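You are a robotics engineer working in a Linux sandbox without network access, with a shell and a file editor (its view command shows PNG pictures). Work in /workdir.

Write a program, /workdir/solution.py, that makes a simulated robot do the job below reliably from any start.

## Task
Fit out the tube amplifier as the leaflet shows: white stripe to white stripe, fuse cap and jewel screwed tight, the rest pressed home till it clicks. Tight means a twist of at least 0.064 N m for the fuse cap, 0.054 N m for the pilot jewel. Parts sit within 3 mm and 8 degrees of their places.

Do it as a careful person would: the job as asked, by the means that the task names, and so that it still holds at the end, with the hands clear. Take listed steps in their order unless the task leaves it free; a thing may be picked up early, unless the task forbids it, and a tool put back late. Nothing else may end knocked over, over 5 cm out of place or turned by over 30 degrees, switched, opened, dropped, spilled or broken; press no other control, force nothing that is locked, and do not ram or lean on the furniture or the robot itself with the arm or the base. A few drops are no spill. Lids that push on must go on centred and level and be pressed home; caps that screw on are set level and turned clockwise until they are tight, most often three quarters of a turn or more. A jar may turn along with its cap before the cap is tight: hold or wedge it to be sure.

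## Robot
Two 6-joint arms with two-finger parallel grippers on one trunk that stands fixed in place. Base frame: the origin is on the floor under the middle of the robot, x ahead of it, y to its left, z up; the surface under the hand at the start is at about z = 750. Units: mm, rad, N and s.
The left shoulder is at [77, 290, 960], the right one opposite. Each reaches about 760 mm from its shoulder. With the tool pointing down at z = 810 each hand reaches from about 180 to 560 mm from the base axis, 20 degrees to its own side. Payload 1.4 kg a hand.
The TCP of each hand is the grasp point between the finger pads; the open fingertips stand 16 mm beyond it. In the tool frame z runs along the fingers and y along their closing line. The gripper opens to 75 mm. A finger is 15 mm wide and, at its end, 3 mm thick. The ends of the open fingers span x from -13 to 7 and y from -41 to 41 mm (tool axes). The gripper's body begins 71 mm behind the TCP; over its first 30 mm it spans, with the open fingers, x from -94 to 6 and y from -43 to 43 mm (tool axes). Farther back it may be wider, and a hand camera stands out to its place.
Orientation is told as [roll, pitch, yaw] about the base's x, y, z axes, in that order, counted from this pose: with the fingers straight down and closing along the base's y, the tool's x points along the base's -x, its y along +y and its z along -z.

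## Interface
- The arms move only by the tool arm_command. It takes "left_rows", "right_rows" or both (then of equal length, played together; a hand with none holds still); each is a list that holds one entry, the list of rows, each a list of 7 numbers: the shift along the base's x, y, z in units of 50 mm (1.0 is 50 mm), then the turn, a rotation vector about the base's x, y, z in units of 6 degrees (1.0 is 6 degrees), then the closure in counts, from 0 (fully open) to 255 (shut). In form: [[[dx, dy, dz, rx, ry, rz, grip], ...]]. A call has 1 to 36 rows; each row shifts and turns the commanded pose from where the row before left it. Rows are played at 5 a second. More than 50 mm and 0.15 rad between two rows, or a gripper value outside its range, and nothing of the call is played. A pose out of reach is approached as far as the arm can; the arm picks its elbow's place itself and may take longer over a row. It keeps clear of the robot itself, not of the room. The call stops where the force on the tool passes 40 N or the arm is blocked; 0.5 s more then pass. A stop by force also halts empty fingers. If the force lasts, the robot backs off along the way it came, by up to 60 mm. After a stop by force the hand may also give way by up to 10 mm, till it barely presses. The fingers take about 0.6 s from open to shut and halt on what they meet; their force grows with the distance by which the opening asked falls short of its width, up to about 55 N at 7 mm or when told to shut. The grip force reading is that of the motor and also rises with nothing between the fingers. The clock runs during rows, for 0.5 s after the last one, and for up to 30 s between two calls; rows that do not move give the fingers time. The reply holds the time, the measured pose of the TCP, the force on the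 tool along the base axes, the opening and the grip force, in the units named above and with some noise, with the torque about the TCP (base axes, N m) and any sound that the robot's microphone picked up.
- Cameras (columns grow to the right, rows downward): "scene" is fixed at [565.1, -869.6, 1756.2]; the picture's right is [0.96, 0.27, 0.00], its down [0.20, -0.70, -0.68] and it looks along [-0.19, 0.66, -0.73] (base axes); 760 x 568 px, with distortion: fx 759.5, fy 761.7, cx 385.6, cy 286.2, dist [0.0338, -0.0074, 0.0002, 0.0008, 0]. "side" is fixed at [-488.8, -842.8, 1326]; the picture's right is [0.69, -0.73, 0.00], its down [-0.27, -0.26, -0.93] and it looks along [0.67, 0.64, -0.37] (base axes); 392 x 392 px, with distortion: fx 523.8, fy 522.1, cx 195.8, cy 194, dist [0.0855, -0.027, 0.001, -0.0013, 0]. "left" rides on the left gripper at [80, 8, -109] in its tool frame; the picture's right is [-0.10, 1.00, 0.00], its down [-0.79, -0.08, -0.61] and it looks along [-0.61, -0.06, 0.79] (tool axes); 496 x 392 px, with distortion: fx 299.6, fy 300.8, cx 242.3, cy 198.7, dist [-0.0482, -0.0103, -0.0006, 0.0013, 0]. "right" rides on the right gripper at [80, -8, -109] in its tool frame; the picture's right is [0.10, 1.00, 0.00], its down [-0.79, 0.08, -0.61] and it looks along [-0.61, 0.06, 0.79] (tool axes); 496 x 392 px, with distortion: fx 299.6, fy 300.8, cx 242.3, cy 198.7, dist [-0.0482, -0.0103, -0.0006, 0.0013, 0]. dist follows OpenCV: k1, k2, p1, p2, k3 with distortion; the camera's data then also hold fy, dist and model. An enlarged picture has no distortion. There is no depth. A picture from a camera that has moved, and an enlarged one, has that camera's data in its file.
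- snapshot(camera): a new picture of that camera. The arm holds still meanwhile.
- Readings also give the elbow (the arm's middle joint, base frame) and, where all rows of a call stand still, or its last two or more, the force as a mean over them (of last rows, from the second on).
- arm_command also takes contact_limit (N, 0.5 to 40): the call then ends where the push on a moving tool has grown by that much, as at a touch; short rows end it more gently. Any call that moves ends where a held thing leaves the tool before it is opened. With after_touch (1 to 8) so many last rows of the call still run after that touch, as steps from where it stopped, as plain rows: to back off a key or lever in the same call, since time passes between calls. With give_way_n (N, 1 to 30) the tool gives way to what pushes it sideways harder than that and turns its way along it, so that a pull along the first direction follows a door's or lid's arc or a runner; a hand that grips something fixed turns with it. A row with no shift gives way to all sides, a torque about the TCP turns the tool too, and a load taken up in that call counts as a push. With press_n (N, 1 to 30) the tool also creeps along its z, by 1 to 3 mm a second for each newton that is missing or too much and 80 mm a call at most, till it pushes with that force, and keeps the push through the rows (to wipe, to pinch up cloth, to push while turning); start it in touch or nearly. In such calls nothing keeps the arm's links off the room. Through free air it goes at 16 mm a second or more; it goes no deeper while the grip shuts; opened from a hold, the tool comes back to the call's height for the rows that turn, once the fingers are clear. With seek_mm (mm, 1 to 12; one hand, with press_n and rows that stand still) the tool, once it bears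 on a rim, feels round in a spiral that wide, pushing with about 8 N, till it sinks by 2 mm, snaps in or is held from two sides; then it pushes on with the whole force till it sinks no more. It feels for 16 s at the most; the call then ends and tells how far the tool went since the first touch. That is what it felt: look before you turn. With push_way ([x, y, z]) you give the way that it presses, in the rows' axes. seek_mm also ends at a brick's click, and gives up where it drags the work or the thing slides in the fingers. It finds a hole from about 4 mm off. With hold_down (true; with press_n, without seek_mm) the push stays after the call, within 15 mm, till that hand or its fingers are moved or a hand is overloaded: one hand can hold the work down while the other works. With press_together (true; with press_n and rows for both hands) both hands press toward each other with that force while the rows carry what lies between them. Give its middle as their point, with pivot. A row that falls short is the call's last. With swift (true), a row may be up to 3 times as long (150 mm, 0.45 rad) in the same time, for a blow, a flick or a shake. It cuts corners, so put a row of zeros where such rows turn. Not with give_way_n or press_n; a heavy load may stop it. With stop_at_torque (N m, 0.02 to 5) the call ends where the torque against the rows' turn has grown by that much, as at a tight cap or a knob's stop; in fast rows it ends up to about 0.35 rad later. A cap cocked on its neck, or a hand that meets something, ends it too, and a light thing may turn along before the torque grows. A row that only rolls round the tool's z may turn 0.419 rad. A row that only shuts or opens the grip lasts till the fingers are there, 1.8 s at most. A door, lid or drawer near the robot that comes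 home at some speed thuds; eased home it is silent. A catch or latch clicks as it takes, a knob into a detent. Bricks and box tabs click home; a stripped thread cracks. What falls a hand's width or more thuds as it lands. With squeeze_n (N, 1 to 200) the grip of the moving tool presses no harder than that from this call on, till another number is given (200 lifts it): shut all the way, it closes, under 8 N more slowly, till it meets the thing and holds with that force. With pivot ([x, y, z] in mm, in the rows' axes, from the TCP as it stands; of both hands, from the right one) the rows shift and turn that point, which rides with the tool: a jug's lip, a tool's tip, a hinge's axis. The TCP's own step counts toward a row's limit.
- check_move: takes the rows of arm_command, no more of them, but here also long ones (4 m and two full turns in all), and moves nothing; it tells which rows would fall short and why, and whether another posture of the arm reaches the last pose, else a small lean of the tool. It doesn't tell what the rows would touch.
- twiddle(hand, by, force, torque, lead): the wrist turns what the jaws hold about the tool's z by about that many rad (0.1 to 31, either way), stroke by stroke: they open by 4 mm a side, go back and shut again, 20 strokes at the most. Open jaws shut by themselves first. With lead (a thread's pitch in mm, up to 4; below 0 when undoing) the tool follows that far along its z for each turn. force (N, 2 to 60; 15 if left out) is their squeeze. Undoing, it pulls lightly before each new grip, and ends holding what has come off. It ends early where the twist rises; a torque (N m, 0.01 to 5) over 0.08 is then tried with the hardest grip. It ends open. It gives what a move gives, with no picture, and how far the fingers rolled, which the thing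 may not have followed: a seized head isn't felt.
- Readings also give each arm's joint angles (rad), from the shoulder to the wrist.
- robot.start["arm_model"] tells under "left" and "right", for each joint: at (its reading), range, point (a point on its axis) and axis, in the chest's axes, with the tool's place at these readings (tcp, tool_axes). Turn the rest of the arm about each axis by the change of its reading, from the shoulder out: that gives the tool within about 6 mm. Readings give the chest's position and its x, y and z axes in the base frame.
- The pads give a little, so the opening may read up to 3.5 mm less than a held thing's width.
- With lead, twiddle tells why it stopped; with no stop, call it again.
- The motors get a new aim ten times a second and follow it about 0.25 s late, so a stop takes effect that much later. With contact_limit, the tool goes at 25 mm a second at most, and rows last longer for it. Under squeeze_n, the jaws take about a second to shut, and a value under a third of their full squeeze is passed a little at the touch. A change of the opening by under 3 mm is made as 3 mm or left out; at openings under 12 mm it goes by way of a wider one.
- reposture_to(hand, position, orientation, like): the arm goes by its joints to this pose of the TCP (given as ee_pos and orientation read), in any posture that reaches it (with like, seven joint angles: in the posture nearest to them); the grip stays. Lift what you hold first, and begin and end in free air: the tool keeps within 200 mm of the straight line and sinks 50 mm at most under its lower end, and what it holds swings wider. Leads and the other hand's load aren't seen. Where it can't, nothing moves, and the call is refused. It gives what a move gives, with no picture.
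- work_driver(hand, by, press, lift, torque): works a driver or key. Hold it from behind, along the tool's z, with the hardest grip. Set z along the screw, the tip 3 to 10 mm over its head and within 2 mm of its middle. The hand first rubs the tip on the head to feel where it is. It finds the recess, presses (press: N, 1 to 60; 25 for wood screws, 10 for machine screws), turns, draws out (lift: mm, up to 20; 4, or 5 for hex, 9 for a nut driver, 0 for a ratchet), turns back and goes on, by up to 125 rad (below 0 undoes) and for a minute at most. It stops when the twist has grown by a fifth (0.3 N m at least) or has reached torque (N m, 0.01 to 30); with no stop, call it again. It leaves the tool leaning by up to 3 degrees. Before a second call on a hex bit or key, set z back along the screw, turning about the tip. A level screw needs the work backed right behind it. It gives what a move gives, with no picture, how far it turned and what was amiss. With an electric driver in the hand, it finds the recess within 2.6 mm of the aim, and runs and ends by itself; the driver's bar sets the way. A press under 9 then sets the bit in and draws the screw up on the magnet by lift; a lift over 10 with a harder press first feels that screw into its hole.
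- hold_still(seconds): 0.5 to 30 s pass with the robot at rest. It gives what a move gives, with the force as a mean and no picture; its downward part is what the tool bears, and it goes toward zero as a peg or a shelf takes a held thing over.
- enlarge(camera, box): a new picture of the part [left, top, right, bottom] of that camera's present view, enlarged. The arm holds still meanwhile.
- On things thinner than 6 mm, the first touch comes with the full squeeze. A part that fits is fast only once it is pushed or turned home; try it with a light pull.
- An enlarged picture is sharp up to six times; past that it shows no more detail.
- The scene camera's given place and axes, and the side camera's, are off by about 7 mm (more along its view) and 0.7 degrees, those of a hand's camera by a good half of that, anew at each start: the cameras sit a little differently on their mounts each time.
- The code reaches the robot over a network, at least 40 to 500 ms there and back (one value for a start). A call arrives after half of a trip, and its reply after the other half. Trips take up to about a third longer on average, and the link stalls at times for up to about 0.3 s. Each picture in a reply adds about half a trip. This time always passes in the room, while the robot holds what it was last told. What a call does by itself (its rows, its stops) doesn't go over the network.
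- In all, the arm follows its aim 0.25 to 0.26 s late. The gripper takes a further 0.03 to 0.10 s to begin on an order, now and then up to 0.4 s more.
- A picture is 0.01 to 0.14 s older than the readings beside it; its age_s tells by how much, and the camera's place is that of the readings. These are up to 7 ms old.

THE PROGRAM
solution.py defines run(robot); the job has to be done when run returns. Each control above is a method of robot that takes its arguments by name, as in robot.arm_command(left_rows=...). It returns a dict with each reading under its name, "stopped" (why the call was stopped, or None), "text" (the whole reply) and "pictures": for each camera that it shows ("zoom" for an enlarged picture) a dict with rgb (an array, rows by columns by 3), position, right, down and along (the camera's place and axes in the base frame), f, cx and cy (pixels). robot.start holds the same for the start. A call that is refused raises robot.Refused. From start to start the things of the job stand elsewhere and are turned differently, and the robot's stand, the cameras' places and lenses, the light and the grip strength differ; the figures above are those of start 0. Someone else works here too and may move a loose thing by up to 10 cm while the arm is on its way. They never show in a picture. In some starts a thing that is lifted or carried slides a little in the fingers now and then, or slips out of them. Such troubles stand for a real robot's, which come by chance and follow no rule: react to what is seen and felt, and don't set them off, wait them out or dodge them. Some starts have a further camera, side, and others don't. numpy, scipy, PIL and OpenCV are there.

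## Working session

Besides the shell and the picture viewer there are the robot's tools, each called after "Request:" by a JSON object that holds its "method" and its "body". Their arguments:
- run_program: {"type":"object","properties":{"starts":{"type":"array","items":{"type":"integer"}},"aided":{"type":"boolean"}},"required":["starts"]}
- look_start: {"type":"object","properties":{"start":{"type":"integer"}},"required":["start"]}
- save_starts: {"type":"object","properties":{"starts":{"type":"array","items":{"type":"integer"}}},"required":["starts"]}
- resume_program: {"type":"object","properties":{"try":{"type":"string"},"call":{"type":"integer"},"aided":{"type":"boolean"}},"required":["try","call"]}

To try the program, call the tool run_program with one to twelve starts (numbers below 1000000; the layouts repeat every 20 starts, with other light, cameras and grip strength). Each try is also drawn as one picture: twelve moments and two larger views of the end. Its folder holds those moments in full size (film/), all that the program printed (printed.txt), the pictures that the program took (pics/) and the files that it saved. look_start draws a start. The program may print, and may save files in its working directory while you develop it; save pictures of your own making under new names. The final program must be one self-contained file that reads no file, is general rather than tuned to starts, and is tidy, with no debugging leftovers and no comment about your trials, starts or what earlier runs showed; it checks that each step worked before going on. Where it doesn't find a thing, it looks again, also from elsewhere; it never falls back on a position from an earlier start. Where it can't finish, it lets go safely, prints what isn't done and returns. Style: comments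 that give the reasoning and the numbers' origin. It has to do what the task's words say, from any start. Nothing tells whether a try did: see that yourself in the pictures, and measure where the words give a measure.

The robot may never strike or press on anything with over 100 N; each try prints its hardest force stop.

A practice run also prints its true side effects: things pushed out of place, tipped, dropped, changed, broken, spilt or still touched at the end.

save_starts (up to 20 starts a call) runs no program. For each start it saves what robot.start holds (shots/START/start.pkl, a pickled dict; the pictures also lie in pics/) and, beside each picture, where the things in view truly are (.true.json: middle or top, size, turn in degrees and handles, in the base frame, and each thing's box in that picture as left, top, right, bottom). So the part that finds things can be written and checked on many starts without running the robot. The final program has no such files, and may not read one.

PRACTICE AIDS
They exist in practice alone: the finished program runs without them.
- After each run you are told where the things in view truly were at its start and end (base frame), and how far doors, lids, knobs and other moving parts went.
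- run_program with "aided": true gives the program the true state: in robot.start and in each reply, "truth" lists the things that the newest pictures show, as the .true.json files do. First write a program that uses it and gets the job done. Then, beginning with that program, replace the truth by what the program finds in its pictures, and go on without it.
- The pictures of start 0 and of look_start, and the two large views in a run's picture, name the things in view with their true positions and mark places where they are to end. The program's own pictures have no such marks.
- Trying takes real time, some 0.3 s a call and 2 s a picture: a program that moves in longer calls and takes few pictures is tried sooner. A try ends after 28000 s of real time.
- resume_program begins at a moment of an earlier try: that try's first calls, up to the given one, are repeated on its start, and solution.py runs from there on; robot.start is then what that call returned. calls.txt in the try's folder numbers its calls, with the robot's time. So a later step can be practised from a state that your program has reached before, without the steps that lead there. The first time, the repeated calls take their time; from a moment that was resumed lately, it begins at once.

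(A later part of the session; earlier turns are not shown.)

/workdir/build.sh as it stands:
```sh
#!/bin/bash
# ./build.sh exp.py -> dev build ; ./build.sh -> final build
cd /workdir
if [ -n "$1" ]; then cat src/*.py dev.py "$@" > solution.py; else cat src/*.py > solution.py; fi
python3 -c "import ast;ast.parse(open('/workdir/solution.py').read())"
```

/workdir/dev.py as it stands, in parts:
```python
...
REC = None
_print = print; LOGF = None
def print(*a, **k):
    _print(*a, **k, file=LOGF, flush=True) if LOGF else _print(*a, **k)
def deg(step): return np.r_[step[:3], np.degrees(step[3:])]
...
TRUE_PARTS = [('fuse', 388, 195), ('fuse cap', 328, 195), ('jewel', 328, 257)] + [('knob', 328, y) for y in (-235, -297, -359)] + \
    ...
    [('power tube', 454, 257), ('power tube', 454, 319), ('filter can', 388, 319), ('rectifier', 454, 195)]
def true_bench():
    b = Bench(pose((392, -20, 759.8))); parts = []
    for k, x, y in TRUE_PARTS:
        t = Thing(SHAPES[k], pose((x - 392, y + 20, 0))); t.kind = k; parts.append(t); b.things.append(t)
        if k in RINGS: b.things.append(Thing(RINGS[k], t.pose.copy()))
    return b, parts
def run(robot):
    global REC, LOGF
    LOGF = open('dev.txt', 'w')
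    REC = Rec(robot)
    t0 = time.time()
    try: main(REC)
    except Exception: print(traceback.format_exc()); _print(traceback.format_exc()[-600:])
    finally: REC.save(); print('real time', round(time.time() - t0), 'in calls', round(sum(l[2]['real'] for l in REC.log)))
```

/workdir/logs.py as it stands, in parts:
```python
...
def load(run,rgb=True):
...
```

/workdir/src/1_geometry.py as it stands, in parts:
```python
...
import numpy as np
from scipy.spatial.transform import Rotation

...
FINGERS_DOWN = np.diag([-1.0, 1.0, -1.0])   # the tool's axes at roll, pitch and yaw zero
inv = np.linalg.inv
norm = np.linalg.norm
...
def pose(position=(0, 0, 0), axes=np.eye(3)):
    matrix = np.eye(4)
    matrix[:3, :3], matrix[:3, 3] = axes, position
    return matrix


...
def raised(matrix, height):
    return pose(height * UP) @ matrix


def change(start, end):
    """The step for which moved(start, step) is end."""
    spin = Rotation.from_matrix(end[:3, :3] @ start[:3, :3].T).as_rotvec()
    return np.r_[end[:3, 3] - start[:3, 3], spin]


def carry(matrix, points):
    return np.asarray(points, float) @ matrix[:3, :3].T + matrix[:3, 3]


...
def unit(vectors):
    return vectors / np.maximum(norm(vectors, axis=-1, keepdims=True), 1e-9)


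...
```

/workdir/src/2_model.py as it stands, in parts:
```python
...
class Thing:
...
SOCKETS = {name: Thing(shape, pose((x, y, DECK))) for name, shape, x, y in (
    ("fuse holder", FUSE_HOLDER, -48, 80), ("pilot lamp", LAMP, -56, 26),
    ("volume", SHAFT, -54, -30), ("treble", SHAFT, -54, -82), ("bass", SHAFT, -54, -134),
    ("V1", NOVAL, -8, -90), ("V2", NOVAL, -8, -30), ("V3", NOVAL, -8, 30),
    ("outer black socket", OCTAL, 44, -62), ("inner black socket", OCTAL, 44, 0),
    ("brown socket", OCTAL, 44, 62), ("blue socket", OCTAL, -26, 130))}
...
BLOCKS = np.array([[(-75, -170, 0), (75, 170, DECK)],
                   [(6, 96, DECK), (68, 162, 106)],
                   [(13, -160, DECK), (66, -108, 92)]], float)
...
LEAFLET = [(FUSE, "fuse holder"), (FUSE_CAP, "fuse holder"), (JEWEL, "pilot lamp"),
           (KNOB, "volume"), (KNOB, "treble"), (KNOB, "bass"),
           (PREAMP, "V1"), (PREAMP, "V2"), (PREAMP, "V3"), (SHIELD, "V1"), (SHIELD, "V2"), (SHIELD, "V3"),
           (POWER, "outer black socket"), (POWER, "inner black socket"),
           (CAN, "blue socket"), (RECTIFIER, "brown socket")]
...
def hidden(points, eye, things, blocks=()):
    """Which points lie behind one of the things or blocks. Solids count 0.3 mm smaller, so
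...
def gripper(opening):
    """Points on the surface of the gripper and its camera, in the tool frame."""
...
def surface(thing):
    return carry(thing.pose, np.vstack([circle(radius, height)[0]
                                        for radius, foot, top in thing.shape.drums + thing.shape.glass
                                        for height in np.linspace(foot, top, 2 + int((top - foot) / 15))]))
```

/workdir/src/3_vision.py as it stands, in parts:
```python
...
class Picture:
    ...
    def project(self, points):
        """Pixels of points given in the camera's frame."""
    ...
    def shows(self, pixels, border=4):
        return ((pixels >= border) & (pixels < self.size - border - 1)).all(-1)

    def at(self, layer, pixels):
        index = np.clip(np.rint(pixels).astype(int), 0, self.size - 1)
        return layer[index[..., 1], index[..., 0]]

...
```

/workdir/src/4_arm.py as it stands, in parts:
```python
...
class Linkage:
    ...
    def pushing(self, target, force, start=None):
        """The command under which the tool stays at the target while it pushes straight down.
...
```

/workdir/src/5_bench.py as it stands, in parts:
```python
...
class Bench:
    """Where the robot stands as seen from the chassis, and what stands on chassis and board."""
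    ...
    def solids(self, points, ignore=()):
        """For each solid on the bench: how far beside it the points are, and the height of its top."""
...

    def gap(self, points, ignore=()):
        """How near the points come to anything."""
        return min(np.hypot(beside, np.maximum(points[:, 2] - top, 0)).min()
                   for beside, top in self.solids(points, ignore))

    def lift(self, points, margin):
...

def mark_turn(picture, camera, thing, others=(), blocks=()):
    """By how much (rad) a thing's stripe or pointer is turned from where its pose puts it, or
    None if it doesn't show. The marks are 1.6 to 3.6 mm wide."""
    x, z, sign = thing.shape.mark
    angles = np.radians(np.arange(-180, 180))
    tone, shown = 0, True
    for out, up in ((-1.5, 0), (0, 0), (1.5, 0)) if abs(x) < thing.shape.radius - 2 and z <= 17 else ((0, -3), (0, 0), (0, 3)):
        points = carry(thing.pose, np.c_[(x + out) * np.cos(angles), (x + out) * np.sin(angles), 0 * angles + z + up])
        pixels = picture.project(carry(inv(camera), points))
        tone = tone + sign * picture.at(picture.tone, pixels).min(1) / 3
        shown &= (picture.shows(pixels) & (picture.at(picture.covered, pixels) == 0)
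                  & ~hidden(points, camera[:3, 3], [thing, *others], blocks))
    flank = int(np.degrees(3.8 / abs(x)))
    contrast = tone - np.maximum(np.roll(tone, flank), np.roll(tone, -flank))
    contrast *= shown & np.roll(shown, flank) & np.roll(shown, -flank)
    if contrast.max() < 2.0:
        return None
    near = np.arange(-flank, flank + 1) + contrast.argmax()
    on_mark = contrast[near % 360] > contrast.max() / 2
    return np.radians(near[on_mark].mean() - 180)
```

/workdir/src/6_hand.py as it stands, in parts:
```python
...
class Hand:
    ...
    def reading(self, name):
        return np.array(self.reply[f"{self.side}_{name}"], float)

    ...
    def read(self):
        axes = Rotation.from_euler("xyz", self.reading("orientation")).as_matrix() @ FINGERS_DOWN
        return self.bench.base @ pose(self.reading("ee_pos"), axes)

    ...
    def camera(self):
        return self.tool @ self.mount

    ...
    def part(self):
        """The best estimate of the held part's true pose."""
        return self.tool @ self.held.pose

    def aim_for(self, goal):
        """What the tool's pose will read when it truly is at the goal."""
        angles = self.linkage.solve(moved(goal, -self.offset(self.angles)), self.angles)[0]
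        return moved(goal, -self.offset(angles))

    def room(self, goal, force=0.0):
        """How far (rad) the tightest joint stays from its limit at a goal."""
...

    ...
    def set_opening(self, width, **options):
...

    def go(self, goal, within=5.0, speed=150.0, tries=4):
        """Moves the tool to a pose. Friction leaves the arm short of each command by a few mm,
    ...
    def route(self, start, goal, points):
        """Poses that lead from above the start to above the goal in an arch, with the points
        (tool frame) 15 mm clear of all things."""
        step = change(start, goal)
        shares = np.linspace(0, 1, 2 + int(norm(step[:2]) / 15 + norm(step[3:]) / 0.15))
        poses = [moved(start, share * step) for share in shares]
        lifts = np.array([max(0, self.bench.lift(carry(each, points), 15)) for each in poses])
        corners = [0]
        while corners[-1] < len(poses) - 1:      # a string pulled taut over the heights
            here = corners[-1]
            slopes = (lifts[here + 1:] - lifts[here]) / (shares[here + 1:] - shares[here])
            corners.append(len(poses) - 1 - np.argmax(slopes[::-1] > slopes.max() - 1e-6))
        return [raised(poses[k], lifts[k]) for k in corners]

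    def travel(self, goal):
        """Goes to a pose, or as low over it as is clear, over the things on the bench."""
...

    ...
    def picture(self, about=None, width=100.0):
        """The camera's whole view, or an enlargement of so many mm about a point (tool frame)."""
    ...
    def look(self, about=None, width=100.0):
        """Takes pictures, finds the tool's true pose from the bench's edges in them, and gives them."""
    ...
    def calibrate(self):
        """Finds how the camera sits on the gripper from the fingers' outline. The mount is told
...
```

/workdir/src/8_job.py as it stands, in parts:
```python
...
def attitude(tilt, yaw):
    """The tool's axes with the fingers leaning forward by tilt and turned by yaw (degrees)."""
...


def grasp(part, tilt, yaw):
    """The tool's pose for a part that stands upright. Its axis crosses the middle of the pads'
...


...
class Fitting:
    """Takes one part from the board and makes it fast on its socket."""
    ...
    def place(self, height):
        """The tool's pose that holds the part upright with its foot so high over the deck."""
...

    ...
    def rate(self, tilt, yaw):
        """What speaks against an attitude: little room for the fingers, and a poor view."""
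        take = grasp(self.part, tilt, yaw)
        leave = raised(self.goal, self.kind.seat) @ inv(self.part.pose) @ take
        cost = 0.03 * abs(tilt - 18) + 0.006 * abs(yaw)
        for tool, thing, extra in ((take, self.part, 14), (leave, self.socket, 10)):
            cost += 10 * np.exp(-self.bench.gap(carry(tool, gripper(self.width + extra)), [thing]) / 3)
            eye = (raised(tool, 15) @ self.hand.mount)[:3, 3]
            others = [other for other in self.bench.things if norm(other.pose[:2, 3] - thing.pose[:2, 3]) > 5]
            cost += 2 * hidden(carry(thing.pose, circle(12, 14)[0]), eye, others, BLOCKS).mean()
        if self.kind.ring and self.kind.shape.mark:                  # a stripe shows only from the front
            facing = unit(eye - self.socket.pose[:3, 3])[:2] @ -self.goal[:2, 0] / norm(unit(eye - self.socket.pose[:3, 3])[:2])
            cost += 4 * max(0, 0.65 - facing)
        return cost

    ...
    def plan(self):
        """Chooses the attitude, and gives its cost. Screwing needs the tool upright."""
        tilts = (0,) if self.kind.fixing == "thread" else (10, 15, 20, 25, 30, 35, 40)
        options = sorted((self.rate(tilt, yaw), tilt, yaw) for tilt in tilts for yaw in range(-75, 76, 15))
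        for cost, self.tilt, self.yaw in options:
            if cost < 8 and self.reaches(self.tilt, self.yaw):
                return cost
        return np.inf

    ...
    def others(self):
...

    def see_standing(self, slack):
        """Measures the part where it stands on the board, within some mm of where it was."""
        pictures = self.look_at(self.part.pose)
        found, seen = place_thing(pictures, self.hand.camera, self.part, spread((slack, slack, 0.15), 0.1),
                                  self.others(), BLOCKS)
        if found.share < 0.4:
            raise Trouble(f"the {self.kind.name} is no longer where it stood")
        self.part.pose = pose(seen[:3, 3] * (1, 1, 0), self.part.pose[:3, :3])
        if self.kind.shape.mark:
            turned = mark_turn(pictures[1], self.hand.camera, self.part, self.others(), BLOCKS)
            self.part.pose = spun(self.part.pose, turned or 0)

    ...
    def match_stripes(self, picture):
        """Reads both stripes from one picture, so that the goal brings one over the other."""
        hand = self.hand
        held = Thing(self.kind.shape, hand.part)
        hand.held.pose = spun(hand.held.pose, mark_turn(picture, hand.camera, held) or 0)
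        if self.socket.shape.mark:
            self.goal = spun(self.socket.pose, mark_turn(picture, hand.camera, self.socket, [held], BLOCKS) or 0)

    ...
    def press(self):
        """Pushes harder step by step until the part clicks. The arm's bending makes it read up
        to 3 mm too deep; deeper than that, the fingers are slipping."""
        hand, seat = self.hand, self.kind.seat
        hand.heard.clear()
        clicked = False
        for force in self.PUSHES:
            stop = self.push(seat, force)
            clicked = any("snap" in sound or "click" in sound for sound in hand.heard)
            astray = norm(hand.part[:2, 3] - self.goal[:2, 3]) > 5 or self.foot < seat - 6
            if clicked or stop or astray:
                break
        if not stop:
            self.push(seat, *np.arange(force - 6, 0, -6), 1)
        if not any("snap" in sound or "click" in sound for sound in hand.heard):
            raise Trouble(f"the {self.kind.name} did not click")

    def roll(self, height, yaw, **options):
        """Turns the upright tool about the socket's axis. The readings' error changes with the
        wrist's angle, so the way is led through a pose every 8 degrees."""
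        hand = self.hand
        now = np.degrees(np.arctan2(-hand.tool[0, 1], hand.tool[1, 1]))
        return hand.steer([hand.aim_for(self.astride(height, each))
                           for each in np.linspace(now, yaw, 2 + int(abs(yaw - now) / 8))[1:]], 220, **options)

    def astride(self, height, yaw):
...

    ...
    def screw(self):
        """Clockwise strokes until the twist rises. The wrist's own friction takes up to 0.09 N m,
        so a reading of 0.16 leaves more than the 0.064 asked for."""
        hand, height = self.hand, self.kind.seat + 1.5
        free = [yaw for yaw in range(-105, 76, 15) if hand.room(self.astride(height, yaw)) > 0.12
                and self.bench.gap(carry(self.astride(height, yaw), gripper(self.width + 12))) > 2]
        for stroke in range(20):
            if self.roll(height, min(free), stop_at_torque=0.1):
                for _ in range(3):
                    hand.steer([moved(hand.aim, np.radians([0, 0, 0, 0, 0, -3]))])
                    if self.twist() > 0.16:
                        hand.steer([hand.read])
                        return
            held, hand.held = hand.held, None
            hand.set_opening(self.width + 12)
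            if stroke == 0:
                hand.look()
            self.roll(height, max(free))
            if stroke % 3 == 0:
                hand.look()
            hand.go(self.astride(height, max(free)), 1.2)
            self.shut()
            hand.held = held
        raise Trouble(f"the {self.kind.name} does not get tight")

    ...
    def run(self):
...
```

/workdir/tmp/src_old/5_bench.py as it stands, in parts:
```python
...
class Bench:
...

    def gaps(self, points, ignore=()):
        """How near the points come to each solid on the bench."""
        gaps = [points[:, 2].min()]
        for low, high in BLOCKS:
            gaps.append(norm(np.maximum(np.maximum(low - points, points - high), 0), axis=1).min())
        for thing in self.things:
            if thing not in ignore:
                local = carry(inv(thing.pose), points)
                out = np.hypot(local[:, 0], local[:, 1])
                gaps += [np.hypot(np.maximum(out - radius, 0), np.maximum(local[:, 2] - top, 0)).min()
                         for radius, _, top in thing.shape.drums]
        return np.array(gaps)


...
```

```bash
cd /workdir; python3 - <<'E'
s=open('src/5_bench.py').read()
s=s.replace('''    def gap(self, points, ignore=()):
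        """How near the points come to anything."""
        return min(np.hypot(beside, np.maximum(points[:, 2] - top, 0)).min()
                   for beside, top in self.solids(points, ignore))
''','''    def gaps(self, points, ignore=()):
        """How near the points come to each solid."""
        return np.array([np.hypot(beside, np.maximum(points[:, 2] - top, 0)).min()
                         for beside, top in self.solids(points, ignore)])
''')
a=s.index('def mark_turn')
s=s[:a]+'''def mark_turn(picture, camera, thing, within, others=(), blocks=()):
    """By how much (rad) a thing's stripe or pointer is turned from where its pose puts it, or
    None if it doesn't show within so many degrees. The marks are 1.6 to 3.6 mm wide."""
    x, z, sign = thing.shape.mark
    degrees = np.arange(-180, 180)
    points = carry(thing.pose, np.c_[x * np.cos(np.radians(degrees)), x * np.sin(np.radians(degrees)), 0 * degrees + z])
    pixels = picture.project(carry(inv(camera), points))
    tone = sign * picture.at(cv2.GaussianBlur(picture.tone, (0, 0), 1.5), pixels).min(1)
    shown = (picture.shows(pixels) & (picture.at(picture.covered, pixels) == 0)
             & ~hidden(points, camera[:3, 3], [thing, *others], blocks))
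    flank = int(np.degrees(3.8 / abs(x)))
    contrast = tone - np.maximum(np.roll(tone, flank), np.roll(tone, -flank))
    contrast *= shown & np.roll(shown, flank) & np.roll(shown, -flank)
    peak = np.argmax(contrast * (abs(degrees) <= within))
    if contrast[peak] < 2.0:                     # white on black gives 5 to 9
        return None
    near = peak + np.arange(-flank, flank + 1)
    return np.radians(near[contrast[near % 360] > contrast[peak] / 2].mean() - 180)
'''
open('src/5_bench.py','w').write(s)
s=open('src/8_job.py').read()
s=s.replace('''            cost += 10 * np.exp(-self.bench.gap(carry(tool, gripper(self.width + extra)), [thing]) / 3)
''','''            gaps = self.bench.gaps(carry(tool, gripper(self.width + extra)), [thing])
            cost += 10 * np.exp(-gaps / 3).sum() if gaps.min() > 1 else np.inf
''')
s=s.replace('''            facing = unit(eye - self.socket.pose[:3, 3])[:2] @ -self.goal[:2, 0] / norm(unit(eye - self.socket.pose[:3, 3])[:2])
            cost += 4 * max(0, 0.65 - facing)''','''            cost += 4 * max(0, 0.65 + unit(carry(inv(self.goal), eye)[:2])[0])''')
s=s.replace("if cost < 8 and self.reaches","if cost < np.inf and self.reaches")
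s=s.replace("self.hand.camera, self.part, self.others(), BLOCKS)\n            self.part.pose = spun","self.hand.camera, self.part, 180, self.others(), BLOCKS)\n            self.part.pose = spun")
s=s.replace("mark_turn(picture, hand.camera, held) or 0","mark_turn(picture, hand.camera, held, 25) or 0")
s=s.replace("mark_turn(picture, hand.camera, self.socket, [held], BLOCKS)","mark_turn(picture, hand.camera, self.socket, 25, [held], BLOCKS)")
s=s.replace("self.bench.gap(carry(self.astride(height, yaw), gripper(self.width + 12))) > 2]","self.bench.gaps(carry(self.astride(height, yaw), gripper(self.width + 12))).min() > 2]")
s=s.replace('''    def roll(self, height, yaw, **options):''','''    def roll(self, height, yaw, force=0, **options):''')
s=s.replace('''        return hand.steer([hand.aim_for(self.astride(height, each))
                           for each in np.linspace(now, yaw, 2 + int(abs(yaw - now) / 8))[1:]], 220, **options)''','''        way = np.linspace((now, force), (yaw, 0), 2 + int(abs(yaw - now) / 8))[1:]
        return hand.steer([hand.linkage.pushing(hand.aim_for(self.astride(height, each)), push, hand.angles)
                           for each, push in way], 220, **options)''')
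s=s.replace("if self.roll(height, min(free), stop_at_torque=0.1):","if self.roll(height, min(free), 3 if stroke < 2 else 0, stop_at_torque=0.1):")
s=s.replace("self.push(seat, *np.arange(force - 6, 0, -6), 1)","self.push(seat, *np.arange(force - 6, 0, -6), 0)")
open('src/8_job.py','w').write(s)
s=open('dev.py').read()
a=s.index('def true_bench');b=s.index('def run(robot)')
s=s[:a]+'''KINDS = {k.name: k for k, _ in LEAFLET}
def true_bench():
    b = Bench(pose((392, -20, 759.8))); parts = []
    for k, x, y in TRUE_PARTS:
        t = Thing(KINDS[k].standing, pose((x - 392, y + 20, 0)), KINDS[k]); parts.append(t); b.things.append(t)
    return b, parts
CUR = [None]
_steer = Hand.steer
def steer(h, aims, *a, **k):
    import sys
    r = _steer(h, aims, *a, **k); f = sys._getframe(1); names = []
    while f and len(names) < 3:
        if f.f_code.co_name not in ('glide', '<listcomp>'): names.append(f.f_code.co_name)
        f = f.f_back
    if names[0] == 'look': return r
    c = CUR[0]
    if c and h.held: P = h.part; d = deg(change(c.goal, P)); w = 'part'
    elif c and c.tilt is not None and c.part in h.bench.things: d = deg(change(grasp(c.part, c.tilt, c.yaw), h.tool)); w = 'grip'
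    else: T = h.tool; d = np.r_[T[:3, 3], np.degrees(Rotation.from_matrix(T[:3, :3] @ FINGERS_DOWN).as_euler('xyz'))]; w = 'tool'
    F = lambda v, n=1: ' '.join(f'{x:.{n}f}' for x in v)
    print(f"#{len(REC.log)} {'<'.join(names)} t{h.reply['time_s']:.0f} {w} [{F(d[:3])}] [{F(d[3:])}] lag [{F(change(h.read, h.aim)[:3], 0)}] F [{F(h.reading('force'), 0)}] Tz {h.reading('wrist_torque')[2]:.2f} op {h.reading('opening')} {h.reply.get('heard', '')} {r or ''}")
    return r
Hand.steer = steer
_mark = mark_turn
def mark_turn(*a, **k):
    r = _mark(*a, **k); print('   mark', None if r is None else round(np.degrees(r), 1)); return r
'''+s[b:]
open('dev.py','w').write(s)
E
cat > exp.py <<'E'
START = int(os.getcwd().split('start')[-1]) if 'start' in os.getcwd() else 0
def choose(hands, parts, kind, socket):
    J = [Fitting(hands[0] if p.pose[1, 3] > 0 else hands[1], p, socket) for p in parts if p.kind is kind and p in hands[0].bench.things]
    t = time.time(); C = [j.plan() for j in J]; j = J[int(np.argmin(C))]
    print('=====', kind.name, j.part.pose[:2, 3], j.tilt, j.yaw, np.array(C), f'{time.time() - t:.1f}s'); return j
def park(h, k=0):
    s = 1 if h.side == 'left' else -1
    return [pose((-60, 275 * s, 215), attitude(3, 0)), pose((-70, 235 * s, 190), attitude(10, 30 * s))][k]
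def main(robot):
    b, parts = true_bench(); hands = [Hand(robot, b, s) for s in ('left', 'right')]
    for h in hands: h.steer([]); h.calibrate(); h.look()
    for h in hands:
        for k in (1, 0): h.travel(park(h, k)); h.look(); print('SURVEY', len(REC.log), h.camera.ravel().tolist())
    robot.snapshot(camera='scene')
    last = None
    for i, (kind, name) in enumerate(LEAFLET):
        if i not in TODO[START % len(TODO)]: continue
        j = choose(hands, parts, kind, SOCKETS[name]); h = j.hand
        if last and last is not h: last.travel(park(last))
        last = h; CUR[0] = j; h.steer([])
        try: j.run(); print('DONE', kind.name)
        except Trouble as e:
            print('TROUBLE', e); _print('TROUBLE', e); h.steer([h.read]); h.held = None; h.set_opening(j.width + 14); h.go(raised(h.tool, 60), 10)
        CUR[0] = None
    last.travel(park(last))
TODO = [(0, 1), (2, 3), (4, 6, 9), (12, 13), (14, 15), (8, 11, 5)]
E
cat > t.py <<'E'
import glob,sys
exec(''.join(open(f).read() for f in sorted(glob.glob('src/*.py'))));exec(open('dev.py').read());exec(open('exp.py').read())
class R: pass
r=R();r.start=pickle.load(open('shots/3/start.pkl','rb'));b,parts=true_bench();hands=[Hand(r,b,s) for s in('left','right')]
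for h in hands: print([round(h.room(park(h,k)),2) for k in (0,1)])
for kind,name in LEAFLET:
    j=choose(hands,parts,kind,SOCKETS[name]);take=grasp(j.part,j.tilt,j.yaw);b.things.remove(j.part)
    if kind.ring: b.things.append(Thing(kind.ring,j.part.pose))
    j.hand.held=Thing(kind.shape,inv(take)@j.part.pose)
    print('    way',[w[:3,3].round().tolist() for w in j.hand.route(raised(take,25),j.place(j.approach+15),np.vstack([gripper(j.width),surface(j.hand.held)]))])
    if kind.fixing=='thread': print([(y,round(j.hand.room(j.astride(kind.seat+1.5,y)),2),round(b.gaps(carry(j.astride(kind.seat+1.5,y),gripper(j.width+12))).min(),1)) for y in range(-105,76,15)])
    b.things.append(Thing(kind.shape,raised(j.goal,kind.seat)))
E
python3 t.py | sed 's/np.float64//g'
```

```text
[(0.27), (0.44)]
[(0.28), (0.46)]
===== fuse [ -4. 215.] 30 0 [0.44] 0.7s
    way [[-8.0, 215.0, 69.0], [-17.0, 188.0, 101.0], [-21.0, 174.0, 112.0], [-48.0, 94.0, 123.0], [-52.0, 80.0, 123.0]]
===== fuse cap [-64. 215.] 0 60 [2.04] 0.1s
    way [[-64.0, 215.0, 48.0], [-61.0, 188.0, 83.0], [-51.0, 107.0, 116.0], [-48.0, 80.0, 116.0]]
[(-105, (0.61), (11.3)), (-90, (0.58), (11.3)), (-75, (0.57), (11.3)), (-60, (0.56), (11.3)), (-45, (0.55), (11.3)), (-30, (0.55), (11.3)), (-15, (0.56), (11.3)), (0, (0.57), (10.9)), (15, (0.59), (11.3)), (30, (0.61), (11.3)), (45, (0.63), (10.2)), (60, (0.43), (11.3)), (75, (0.16), (11.3))]
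===== jewel [-64. 277.] 0 -45 [6.07] 0.1s
    way [[-64.0, 277.0, 45.0], [-64.0, 262.0, 55.0], [-58.0, 100.0, 117.0], [-57.0, 56.0, 117.0], [-56.0, 26.0, 91.0]]
[(-105, (0.58), (5.7)), (-90, (0.56), (5.7)), (-75, (0.54), (5.7)), (-60, (0.53), (5.7)), (-45, (0.52), (5.7)), (-30, (0.53), (5.7)), (-15, (0.54), (5.7)), (0, (0.56), (5.7)), (15, (0.59), (5.7)), (30, (0.61), (5.7)), (45, (0.57), (5.7)), (60, (0.3), (5.7)), (75, (0.03), (5.7))]
===== knob [ -64. -339.] 20 0 [3.99 3.89 3.89] 2.2s
    way [[-67.0, -339.0, 46.0], [-61.0, -148.0, 93.0], [-57.0, -30.0, 93.0]]
===== knob [ -64. -277.] 20 0 [4.  3.9] 1.5s
    way [[-67.0, -277.0, 46.0], [-62.0, -193.0, 81.0], [-60.0, -152.0, 93.0], [-57.0, -82.0, 93.0]]
===== knob [ -64. -215.] 20 0 [4.] 0.7s
    way [[-67.0, -215.0, 46.0], [-63.0, -188.0, 81.0], [-60.0, -161.0, 93.0], [-57.0, -134.0, 93.0]]
===== preamp tube [   0. -339.] 20 -15 [0.28 0.26 0.26] 2.3s
    way [[-3.0, -338.0, 73.0], [-4.0, -309.0, 117.0], [-8.0, -177.0, 152.0], [-10.0, -104.0, 152.0], [-11.0, -89.0, 119.0]]
===== preamp tube [   0. -277.] 20 0 [0.08 0.07] 1.6s
    way [[-3.0, -277.0, 73.0], [-4.0, -248.0, 117.0], [-6.0, -175.0, 152.0], [-8.0, -117.0, 165.0], [-10.0, -59.0, 165.0], [-11.0, -30.0, 119.0]]
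===== preamp tube [   0. -215.] 20 0 [0.08] 0.8s
    way [[-3.0, -215.0, 73.0], [-4.0, -172.0, 152.0], [-6.0, -114.0, 165.0], [-10.0, 1.0, 165.0], [-11.0, 30.0, 119.0]]
===== shield [  64. -339.] 20 0 [1.25 1.01 0.97] 2.4s
    way [[61.0, -339.0, 78.0], [53.0, -311.0, 131.0], [17.0, -187.0, 160.0], [-3.0, -118.0, 173.0], [-11.0, -90.0, 173.0]]
===== shield [  64. -277.] 20 0 [1.11 0.85] 1.6s
    way [[61.0, -277.0, 78.0], [53.0, -250.0, 131.0], [33.0, -181.0, 160.0], [13.0, -112.0, 177.0], [-3.0, -57.0, 177.0], [-11.0, -30.0, 173.0]]
===== shield [  64. -215.] 20 15 [1.04] 0.8s
    way [[61.0, -216.0, 78.0], [53.0, -188.0, 160.0], [29.0, -107.0, 177.0], [-3.0, 2.0, 177.0], [-11.0, 29.0, 173.0]]
===== power tube [ 62. 339.] 25 -45 [0.96 0.69] 2.0s
    way [[60.0, 341.0, 92.0], [58.0, 312.0, 174.0], [56.0, 252.0, 182.0], [52.0, 178.0, 188.0], [48.0, 74.0, 188.0], [42.0, -60.0, 137.0]]
===== power tube [ 62. 277.] 20 -15 [0.55] 0.8s
    way [[59.0, 278.0, 92.0], [58.0, 263.0, 172.0], [57.0, 249.0, 182.0], [53.0, 176.0, 188.0], [46.0, 74.0, 188.0], [41.0, 1.0, 137.0]]
===== filter can [ -4. 339.] 20 0 [0.07] 0.8s
    way [[-7.0, 339.0, 92.0], [-24.0, 172.0, 178.0], [-29.0, 130.0, 178.0]]
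===== rectifier [ 62. 215.] 20 -45 [1.18] 0.8s
    way [[60.0, 217.0, 97.0], [57.0, 189.0, 183.0], [55.0, 175.0, 193.0], [44.0, 78.0, 193.0], [42.0, 64.0, 165.0]]
```

```bash
cd /workdir; python3 - <<'E'
s=open('src/6_hand.py').read()
s=s.replace('''        corners = [0]
''','''        lifts = maximum_filter1d(lifts, 3)       # also between the poses
        corners = [0]
''')
open('src/6_hand.py','w').write(s)
s=open('src/1_geometry.py').read()
s=s.replace("from scipy.spatial","from scipy.ndimage import maximum_filter1d\nfrom scipy.spatial")
open('src/1_geometry.py','w').write(s)
E
python3 t.py | grep ===== | cut -c1-70; ./build.sh exp.py
```

```text
===== fuse [ -4. 215.] 30 0 [0.44] 0.7s
===== fuse cap [-64. 215.] 0 60 [2.04] 0.1s
===== jewel [-64. 277.] 0 -45 [6.07] 0.1s
===== knob [ -64. -339.] 20 0 [3.99 3.89 3.89] 2.2s
===== knob [ -64. -277.] 20 0 [4.  3.9] 1.4s
===== knob [ -64. -215.] 20 0 [4.] 0.7s
===== preamp tube [   0. -339.] 20 -15 [0.28 0.26 0.26] 2.2s
===== preamp tube [   0. -277.] 20 0 [0.08 0.07] 1.5s
===== preamp tube [   0. -215.] 20 0 [0.08] 0.8s
===== shield [  64. -339.] 20 0 [1.25 1.01 0.97] 2.3s
===== shield [  64. -277.] 20 0 [1.11 0.85] 1.6s
===== shield [  64. -215.] 20 15 [1.04] 0.8s
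===== power tube [ 62. 339.] 25 -45 [0.96 0.69] 2.0s
===== power tube [ 62. 277.] 20 -15 [0.55] 0.8s
===== filter can [ -4. 339.] 20 0 [0.07] 0.8s
===== rectifier [ 62. 215.] 20 -45 [1.18] 0.9s
```

Request:
{"method": "run_program", "body": {"starts": [24,25,26,27,28,29]}}

```text
start 24: the program ran to its end; ended at 270 s after 207 calls; force stops 0; side effects: none; picture: runs/013_start24/film.png
truly, at the start (base frame, mm): mains fuse middle [388.0, 195.0, 776.0], turned -90.0 degrees; fuse cap middle [328.0, 195.0, 770.0], turned -90.0 degrees; pilot jewel middle [328.0, 257.0, 770.0], turned -90.0 degrees; amplifier knob middle [328.0, -235.0, 768.0], turned -90.0 degrees; amplifier knob middle [328.0, -297.0, 768.0], turned -90.0 degrees; amplifier knob middle [328.0, -359.0, 768.0], turned -90.0 degrees; preamp tube middle [392.0, -235.0, 788.0], turned -90.0 degrees; preamp tube middle [392.0, -297.0, 788.0], turned -90.0 degrees; preamp tube middle [392.0, -359.0, 788.0], turned -90.0 degrees; tube shield middle [456.0, -235.0, 791.0], turned -90.0 degrees; tube shield middle [456.0, -297.0, 791.0], turned -90.0 degrees; tube shield middle [456.0, -359.0, 791.0], turned -90.0 degrees; rectifier tube middle [454.0, 195.0, 810.0], turned -90.0 degrees; power tube middle [454.0, 257.0, 806.0], turned -90.0 degrees; power tube middle [454.0, 319.0, 806.0], turned -90.0 degrees; filter can middle [388.0, 319.0, 800.0], turned -90.0 degrees
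truly, at the end (base frame, mm): fuse cap middle [344.0, 60.0, 831.0], turned -89.0 degrees; pilot jewel middle [328.0, 257.0, 770.0], turned -90.0 degrees; amplifier knob middle [328.0, -235.0, 768.0], turned -90.0 degrees; amplifier knob middle [328.0, -297.0, 768.0], turned -90.0 degrees; amplifier knob middle [328.0, -359.0, 768.0], turned -90.0 degrees; preamp tube middle [392.0, -235.0, 788.0], turned -90.0 degrees; preamp tube middle [392.0, -297.0, 788.0], turned -90.0 degrees; preamp tube middle [392.0, -359.0, 788.0], turned -90.0 degrees; tube shield middle [456.0, -235.0, 791.0], turned -90.0 degrees; tube shield middle [456.0, -297.0, 791.0], turned -90.0 degrees; tube shield middle [456.0, -359.0, 791.0], turned -90.0 degrees; rectifier tube middle [454.0, 195.0, 810.0], turned -90.0 degrees; power tube middle [454.0, 257.0, 806.0], turned -90.0 degrees; power tube middle [454.0, 319.0, 806.0], turned -90.0 degrees; filter can middle [388.0, 319.0, 800.0], turned -90.0 degrees; paper roll middle [575.0, 155.0, 778.0], turned 180.0 degrees

start 25: the program ran to its end; ended at 505 s after 489 calls; force stops 0; side effects: none; picture: runs/013_start25/film.png
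truly, at the start (base frame, mm): mains fuse middle [388.0, 195.0, 776.0], turned -90.0 degrees; fuse cap middle [328.0, 195.0, 770.0], turned -90.0 degrees; pilot jewel middle [328.0, 257.0, 770.0], turned -90.0 degrees; amplifier knob middle [328.0, -235.0, 768.0], turned -90.0 degrees; amplifier knob middle [328.0, -297.0, 768.0], turned -90.0 degrees; amplifier knob middle [328.0, -359.0, 768.0], turned -90.0 degrees; preamp tube middle [392.0, -235.0, 788.0], turned -90.0 degrees; preamp tube middle [392.0, -297.0, 788.0], turned -90.0 degrees; preamp tube middle [392.0, -359.0, 788.0], turned -90.0 degrees; tube shield middle [456.0, -235.0, 791.0], turned -90.0 degrees; tube shield middle [456.0, -297.0, 791.0], turned -90.0 degrees; tube shield middle [456.0, -359.0, 791.0], turned -90.0 degrees; rectifier tube middle [454.0, 195.0, 810.0], turned -90.0 degrees; power tube middle [454.0, 257.0, 806.0], turned -90.0 degrees; power tube middle [454.0, 319.0, 806.0], turned -90.0 degrees; filter can middle [388.0, 319.0, 800.0], turned -90.0 degrees
truly, at the end (base frame, mm): fuse cap middle [328.0, 195.0, 770.0], turned -90.0 degrees; pilot jewel middle [336.0, 6.0, 815.0], turned -90.0 degrees; amplifier knob middle [328.0, -235.0, 768.0], turned -90.0 degrees; amplifier knob middle [328.0, -297.0, 768.0], turned -90.0 degrees; amplifier knob middle [338.0, -50.0, 816.0], turned -90.0 degrees; preamp tube middle [392.0, -235.0, 788.0], turned -90.0 degrees; preamp tube middle [392.0, -297.0, 788.0], turned -90.0 degrees; preamp tube middle [392.0, -359.0, 788.0], turned -90.0 degrees; tube shield middle [456.0, -235.0, 791.0], turned -90.0 degrees; tube shield middle [456.0, -297.0, 791.0], turned -90.0 degrees; tube shield middle [456.0, -359.0, 791.0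], turned -90.0 degrees; rectifier tube middle [454.0, 195.0, 810.0], turned -90.0 degrees; power tube middle [454.0, 257.0, 806.0], turned -90.0 degrees; power tube middle [454.0, 319.0, 806.0], turned -90.0 degrees; filter can middle [388.0, 319.0, 800.0], turned -90.0 degrees; paper roll middle [575.0, 155.0, 778.0], turned 180.0 degrees
TROUBLE the jewel does not get tight

start 26: the program ran to its end; ended at 227 s after 215 calls; force stops 0; side effects: none; picture: runs/013_start26/film.png
truly, at the start (base frame, mm): mains fuse middle [388.0, 195.0, 776.0], turned -90.0 degrees; fuse cap middle [328.0, 195.0, 770.0], turned -90.0 degrees; pilot jewel middle [328.0, 257.0, 770.0], turned -90.0 degrees; amplifier knob middle [328.0, -235.0, 768.0], turned -90.0 degrees; amplifier knob middle [328.0, -297.0, 768.0], turned -90.0 degrees; amplifier knob middle [328.0, -359.0, 768.0], turned -90.0 degrees; preamp tube middle [392.0, -235.0, 788.0], turned -90.0 degrees; preamp tube middle [392.0, -297.0, 788.0], turned -90.0 degrees; preamp tube middle [392.0, -359.0, 788.0], turned -90.0 degrees; tube shield middle [456.0, -235.0, 791.0], turned -90.0 degrees; tube shield middle [456.0, -297.0, 791.0], turned -90.0 degrees; tube shield middle [456.0, -359.0, 791.0], turned -90.0 degrees; rectifier tube middle [454.0, 195.0, 810.0], turned -90.0 degrees; power tube middle [454.0, 257.0, 806.0], turned -90.0 degrees; power tube middle [454.0, 319.0, 806.0], turned -90.0 degrees; filter can middle [388.0, 319.0, 800.0], turned -90.0 degrees
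truly, at the end (base frame, mm): mains fuse middle [388.0, 195.0, 776.0], turned -90.0 degrees; fuse cap middle [328.0, 195.0, 770.0], turned -90.0 degrees; pilot jewel middle [328.0, 257.0, 770.0], turned -90.0 degrees; amplifier knob middle [328.0, -235.0, 768.0], turned -90.0 degrees; amplifier knob middle [328.0, -297.0, 768.0], turned -90.0 degrees; amplifier knob middle [338.0, -102.0, 816.0], turned -91.0 degrees; preamp tube middle [392.0, -235.0, 788.0], turned -90.0 degrees; preamp tube middle [392.0, -297.0, 788.0], turned -90.0 degrees; preamp tube middle [384.0, -110.0, 836.0], turned -90.0 degrees; tube shield middle [456.0, -235.0, 791.0], turned -90.0 degrees; tube shield middle [456.0, -297.0, 791.0], turned -90.0 degrees; tube shield middle [384.0, -111.0, 838.0], turned -90.0 degrees; rectifier tube middle [454.0, 195.0, 810.0], turned -90.0 degrees; power tube middle [454.0, 257.0, 806.0], turned -90.0 degrees; power tube middle [454.0, 319.0, 806.0], turned -90.0 degrees; filter can middle [388.0, 319.0, 800.0], turned -90.0 degrees
TROUBLE the shield did not click

start 27: the program ran to its end; ended at 175 s after 142 calls; force stops 0; side effects: none; picture: runs/013_start27/film.png
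truly, at the start (base frame, mm): mains fuse middle [388.0, 195.0, 776.0], turned -90.0 degrees; fuse cap middle [328.0, 195.0, 770.0], turned -90.0 degrees; pilot jewel middle [328.0, 257.0, 770.0], turned -90.0 degrees; amplifier knob middle [328.0, -235.0, 768.0], turned -90.0 degrees; amplifier knob middle [328.0, -297.0, 768.0], turned -90.0 degrees; amplifier knob middle [328.0, -359.0, 768.0], turned -90.0 degrees; preamp tube middle [392.0, -235.0, 788.0], turned -90.0 degrees; preamp tube middle [392.0, -297.0, 788.0], turned -90.0 degrees; preamp tube middle [392.0, -359.0, 788.0], turned -90.0 degrees; tube shield middle [456.0, -235.0, 791.0], turned -90.0 degrees; tube shield middle [456.0, -297.0, 791.0], turned -90.0 degrees; tube shield middle [456.0, -359.0, 791.0], turned -90.0 degrees; rectifier tube middle [454.0, 195.0, 810.0], turned -90.0 degrees; power tube middle [454.0, 257.0, 806.0], turned -90.0 degrees; power tube middle [454.0, 319.0, 806.0], turned -90.0 degrees; filter can middle [388.0, 319.0, 800.0], turned -90.0 degrees
truly, at the end (base frame, mm): amplifier knob middle [328.0, -235.0, 768.0], turned -90.0 degrees; amplifier knob middle [328.0, -297.0, 768.0], turned -90.0 degrees; amplifier knob middle [328.0, -359.0, 768.0], turned -90.0 degrees; preamp tube middle [392.0, -235.0, 788.0], turned -90.0 degrees; preamp tube middle [392.0, -297.0, 788.0], turned -90.0 degrees; preamp tube middle [392.0, -359.0, 788.0], turned -90.0 degrees; tube shield middle [456.0, -235.0, 791.0], turned -90.0 degrees; tube shield middle [456.0, -297.0, 791.0], turned -90.0 degrees; tube shield middle [456.0, -359.0, 791.0], turned -90.0 degrees; power tube middle [436.0, -20.0, 851.0], turned -90.0 degrees; power tube middle [436.0, -82.0,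 851.0], turned -89.0 degrees; filter can middle [388.0, 319.0, 800.0], turned -90.0 degrees; paper roll middle [575.0, 155.0, 778.0], turned 180.0 degrees; staple strip middle [580.0, 240.0, 755.0], turned -90.0 degrees; amplifier chassis middle [392.0, -20.0, 811.0], turned -90.0 degrees; amplifier leaflet middle [601.0, -129.0, 881.0], turned -92.0 degrees

start 28: the program ran to its end; ended at 164 s after 137 calls; force stops 0; side effects: none; picture: runs/013_start28/film.png
truly, at the start (base frame, mm): mains fuse middle [388.0, 195.0, 776.0], turned -90.0 degrees; fuse cap middle [328.0, 195.0, 770.0], turned -90.0 degrees; pilot jewel middle [328.0, 257.0, 770.0], turned -90.0 degrees; amplifier knob middle [328.0, -235.0, 768.0], turned -90.0 degrees; amplifier knob middle [328.0, -297.0, 768.0], turned -90.0 degrees; amplifier knob middle [328.0, -359.0, 768.0], turned -90.0 degrees; preamp tube middle [392.0, -235.0, 788.0], turned -90.0 degrees; preamp tube middle [392.0, -297.0, 788.0], turned -90.0 degrees; preamp tube middle [392.0, -359.0, 788.0], turned -90.0 degrees; tube shield middle [456.0, -235.0, 791.0], turned -90.0 degrees; tube shield middle [456.0, -297.0, 791.0], turned -90.0 degrees; tube shield middle [456.0, -359.0, 791.0], turned -90.0 degrees; rectifier tube middle [454.0, 195.0, 810.0], turned -90.0 degrees; power tube middle [454.0, 257.0, 806.0], turned -90.0 degrees; power tube middle [454.0, 319.0, 806.0], turned -90.0 degrees; filter can middle [388.0, 319.0, 800.0], turned -90.0 degrees
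truly, at the end (base frame, mm): mains fuse middle [388.0, 195.0, 776.0], turned -90.0 degrees; fuse cap middle [328.0, 195.0, 770.0], turned -90.0 degrees; pilot jewel middle [328.0, 257.0, 770.0], turned -90.0 degrees; amplifier knob middle [328.0, -235.0, 768.0], turned -90.0 degrees; amplifier knob middle [328.0, -297.0, 768.0], turned -90.0 degrees; amplifier knob middle [328.0, -359.0, 768.0], turned -90.0 degrees; preamp tube middle [392.0, -235.0, 788.0], turned -90.0 degrees; preamp tube middle [392.0, -297.0, 788.0], turned -90.0 degrees; preamp tube middle [392.0, -359.0, 788.0], turned -90.0 degrees; tube shield middle [456.0, -235.0, 791.0], turned -90.0 degrees; tube shield middle [456.0, -297.0, 791.0], turned -90.0 degrees; tube shield middle [456.0, -359.0, 791.0], turned -90.0 degrees; rectifier tube middle [436.0, 42.0, 856.0], turned -90.0 degrees; power tube middle [454.0, 257.0, 806.0], turned -90.0 degrees; power tube middle [454.0, 319.0, 806.0], turned -90.0 degrees; filter can middle [366.0, 110.0, 845.0], turned -90.0 degrees
TROUBLE the rectifier did not click

start 29: the program ran to its end; ended at 277 s after 201 calls; force stops 0; side effects: none; picture: runs/013_start29/film.png
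truly, at the start (base frame, mm): mains fuse middle [388.0, 195.0, 776.0], turned -90.0 degrees; fuse cap middle [328.0, 195.0, 770.0], turned -90.0 degrees; pilot jewel middle [328.0, 257.0, 770.0], turned -90.0 degrees; amplifier knob middle [328.0, -235.0, 768.0], turned -90.0 degrees; amplifier knob middle [328.0, -297.0, 768.0], turned -90.0 degrees; amplifier knob middle [328.0, -359.0, 768.0], turned -90.0 degrees; preamp tube middle [392.0, -235.0, 788.0], turned -90.0 degrees; preamp tube middle [392.0, -297.0, 788.0], turned -90.0 degrees; preamp tube middle [392.0, -359.0, 788.0], turned -90.0 degrees; tube shield middle [456.0, -235.0, 791.0], turned -90.0 degrees; tube shield middle [456.0, -297.0, 791.0], turned -90.0 degrees; tube shield middle [456.0, -359.0, 791.0], turned -90.0 degrees; rectifier tube middle [454.0, 195.0, 810.0], turned -90.0 degrees; power tube middle [454.0, 257.0, 806.0], turned -90.0 degrees; power tube middle [454.0, 319.0, 806.0], turned -90.0 degrees; filter can middle [388.0, 319.0, 800.0], turned -90.0 degrees
truly, at the end (base frame, mm): mains fuse middle [388.0, 195.0, 776.0], turned -90.0 degrees; fuse cap middle [328.0, 195.0, 770.0], turned -90.0 degrees; pilot jewel middle [328.0, 257.0, 770.0], turned -90.0 degrees; amplifier knob middle [328.0, -235.0, 768.0], turned -90.0 degrees; amplifier knob middle [328.0, -297.0, 768.0], turned -90.0 degrees; amplifier knob middle [338.0, -154.0, 816.0], turned -91.0 degrees; preamp tube middle [392.0, -235.0, 788.0], turned -90.0 degrees; preamp tube middle [392.0, -297.0, 788.0], turned -90.0 degrees; preamp tube middle [384.0, 10.0, 836.0], turned -90.0 degrees; tube shield middle [456.0, -235.0, 791.0], turned -90.0 degrees; tube shield middle [456.0, -297.0, 791.0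], turned -90.0 degrees; tube shield middle [384.0, 9.0, 836.0], turned -90.0 degrees; rectifier tube middle [454.0, 195.0, 810.0], turned -90.0 degrees; power tube middle [454.0, 257.0, 806.0], turned -90.0 degrees; power tube middle [454.0, 319.0, 806.0], turned -90.0 degrees; filter can middle [388.0, 319.0, 800.0], turned -90.0 degrees
TROUBLE the shield did not click
```

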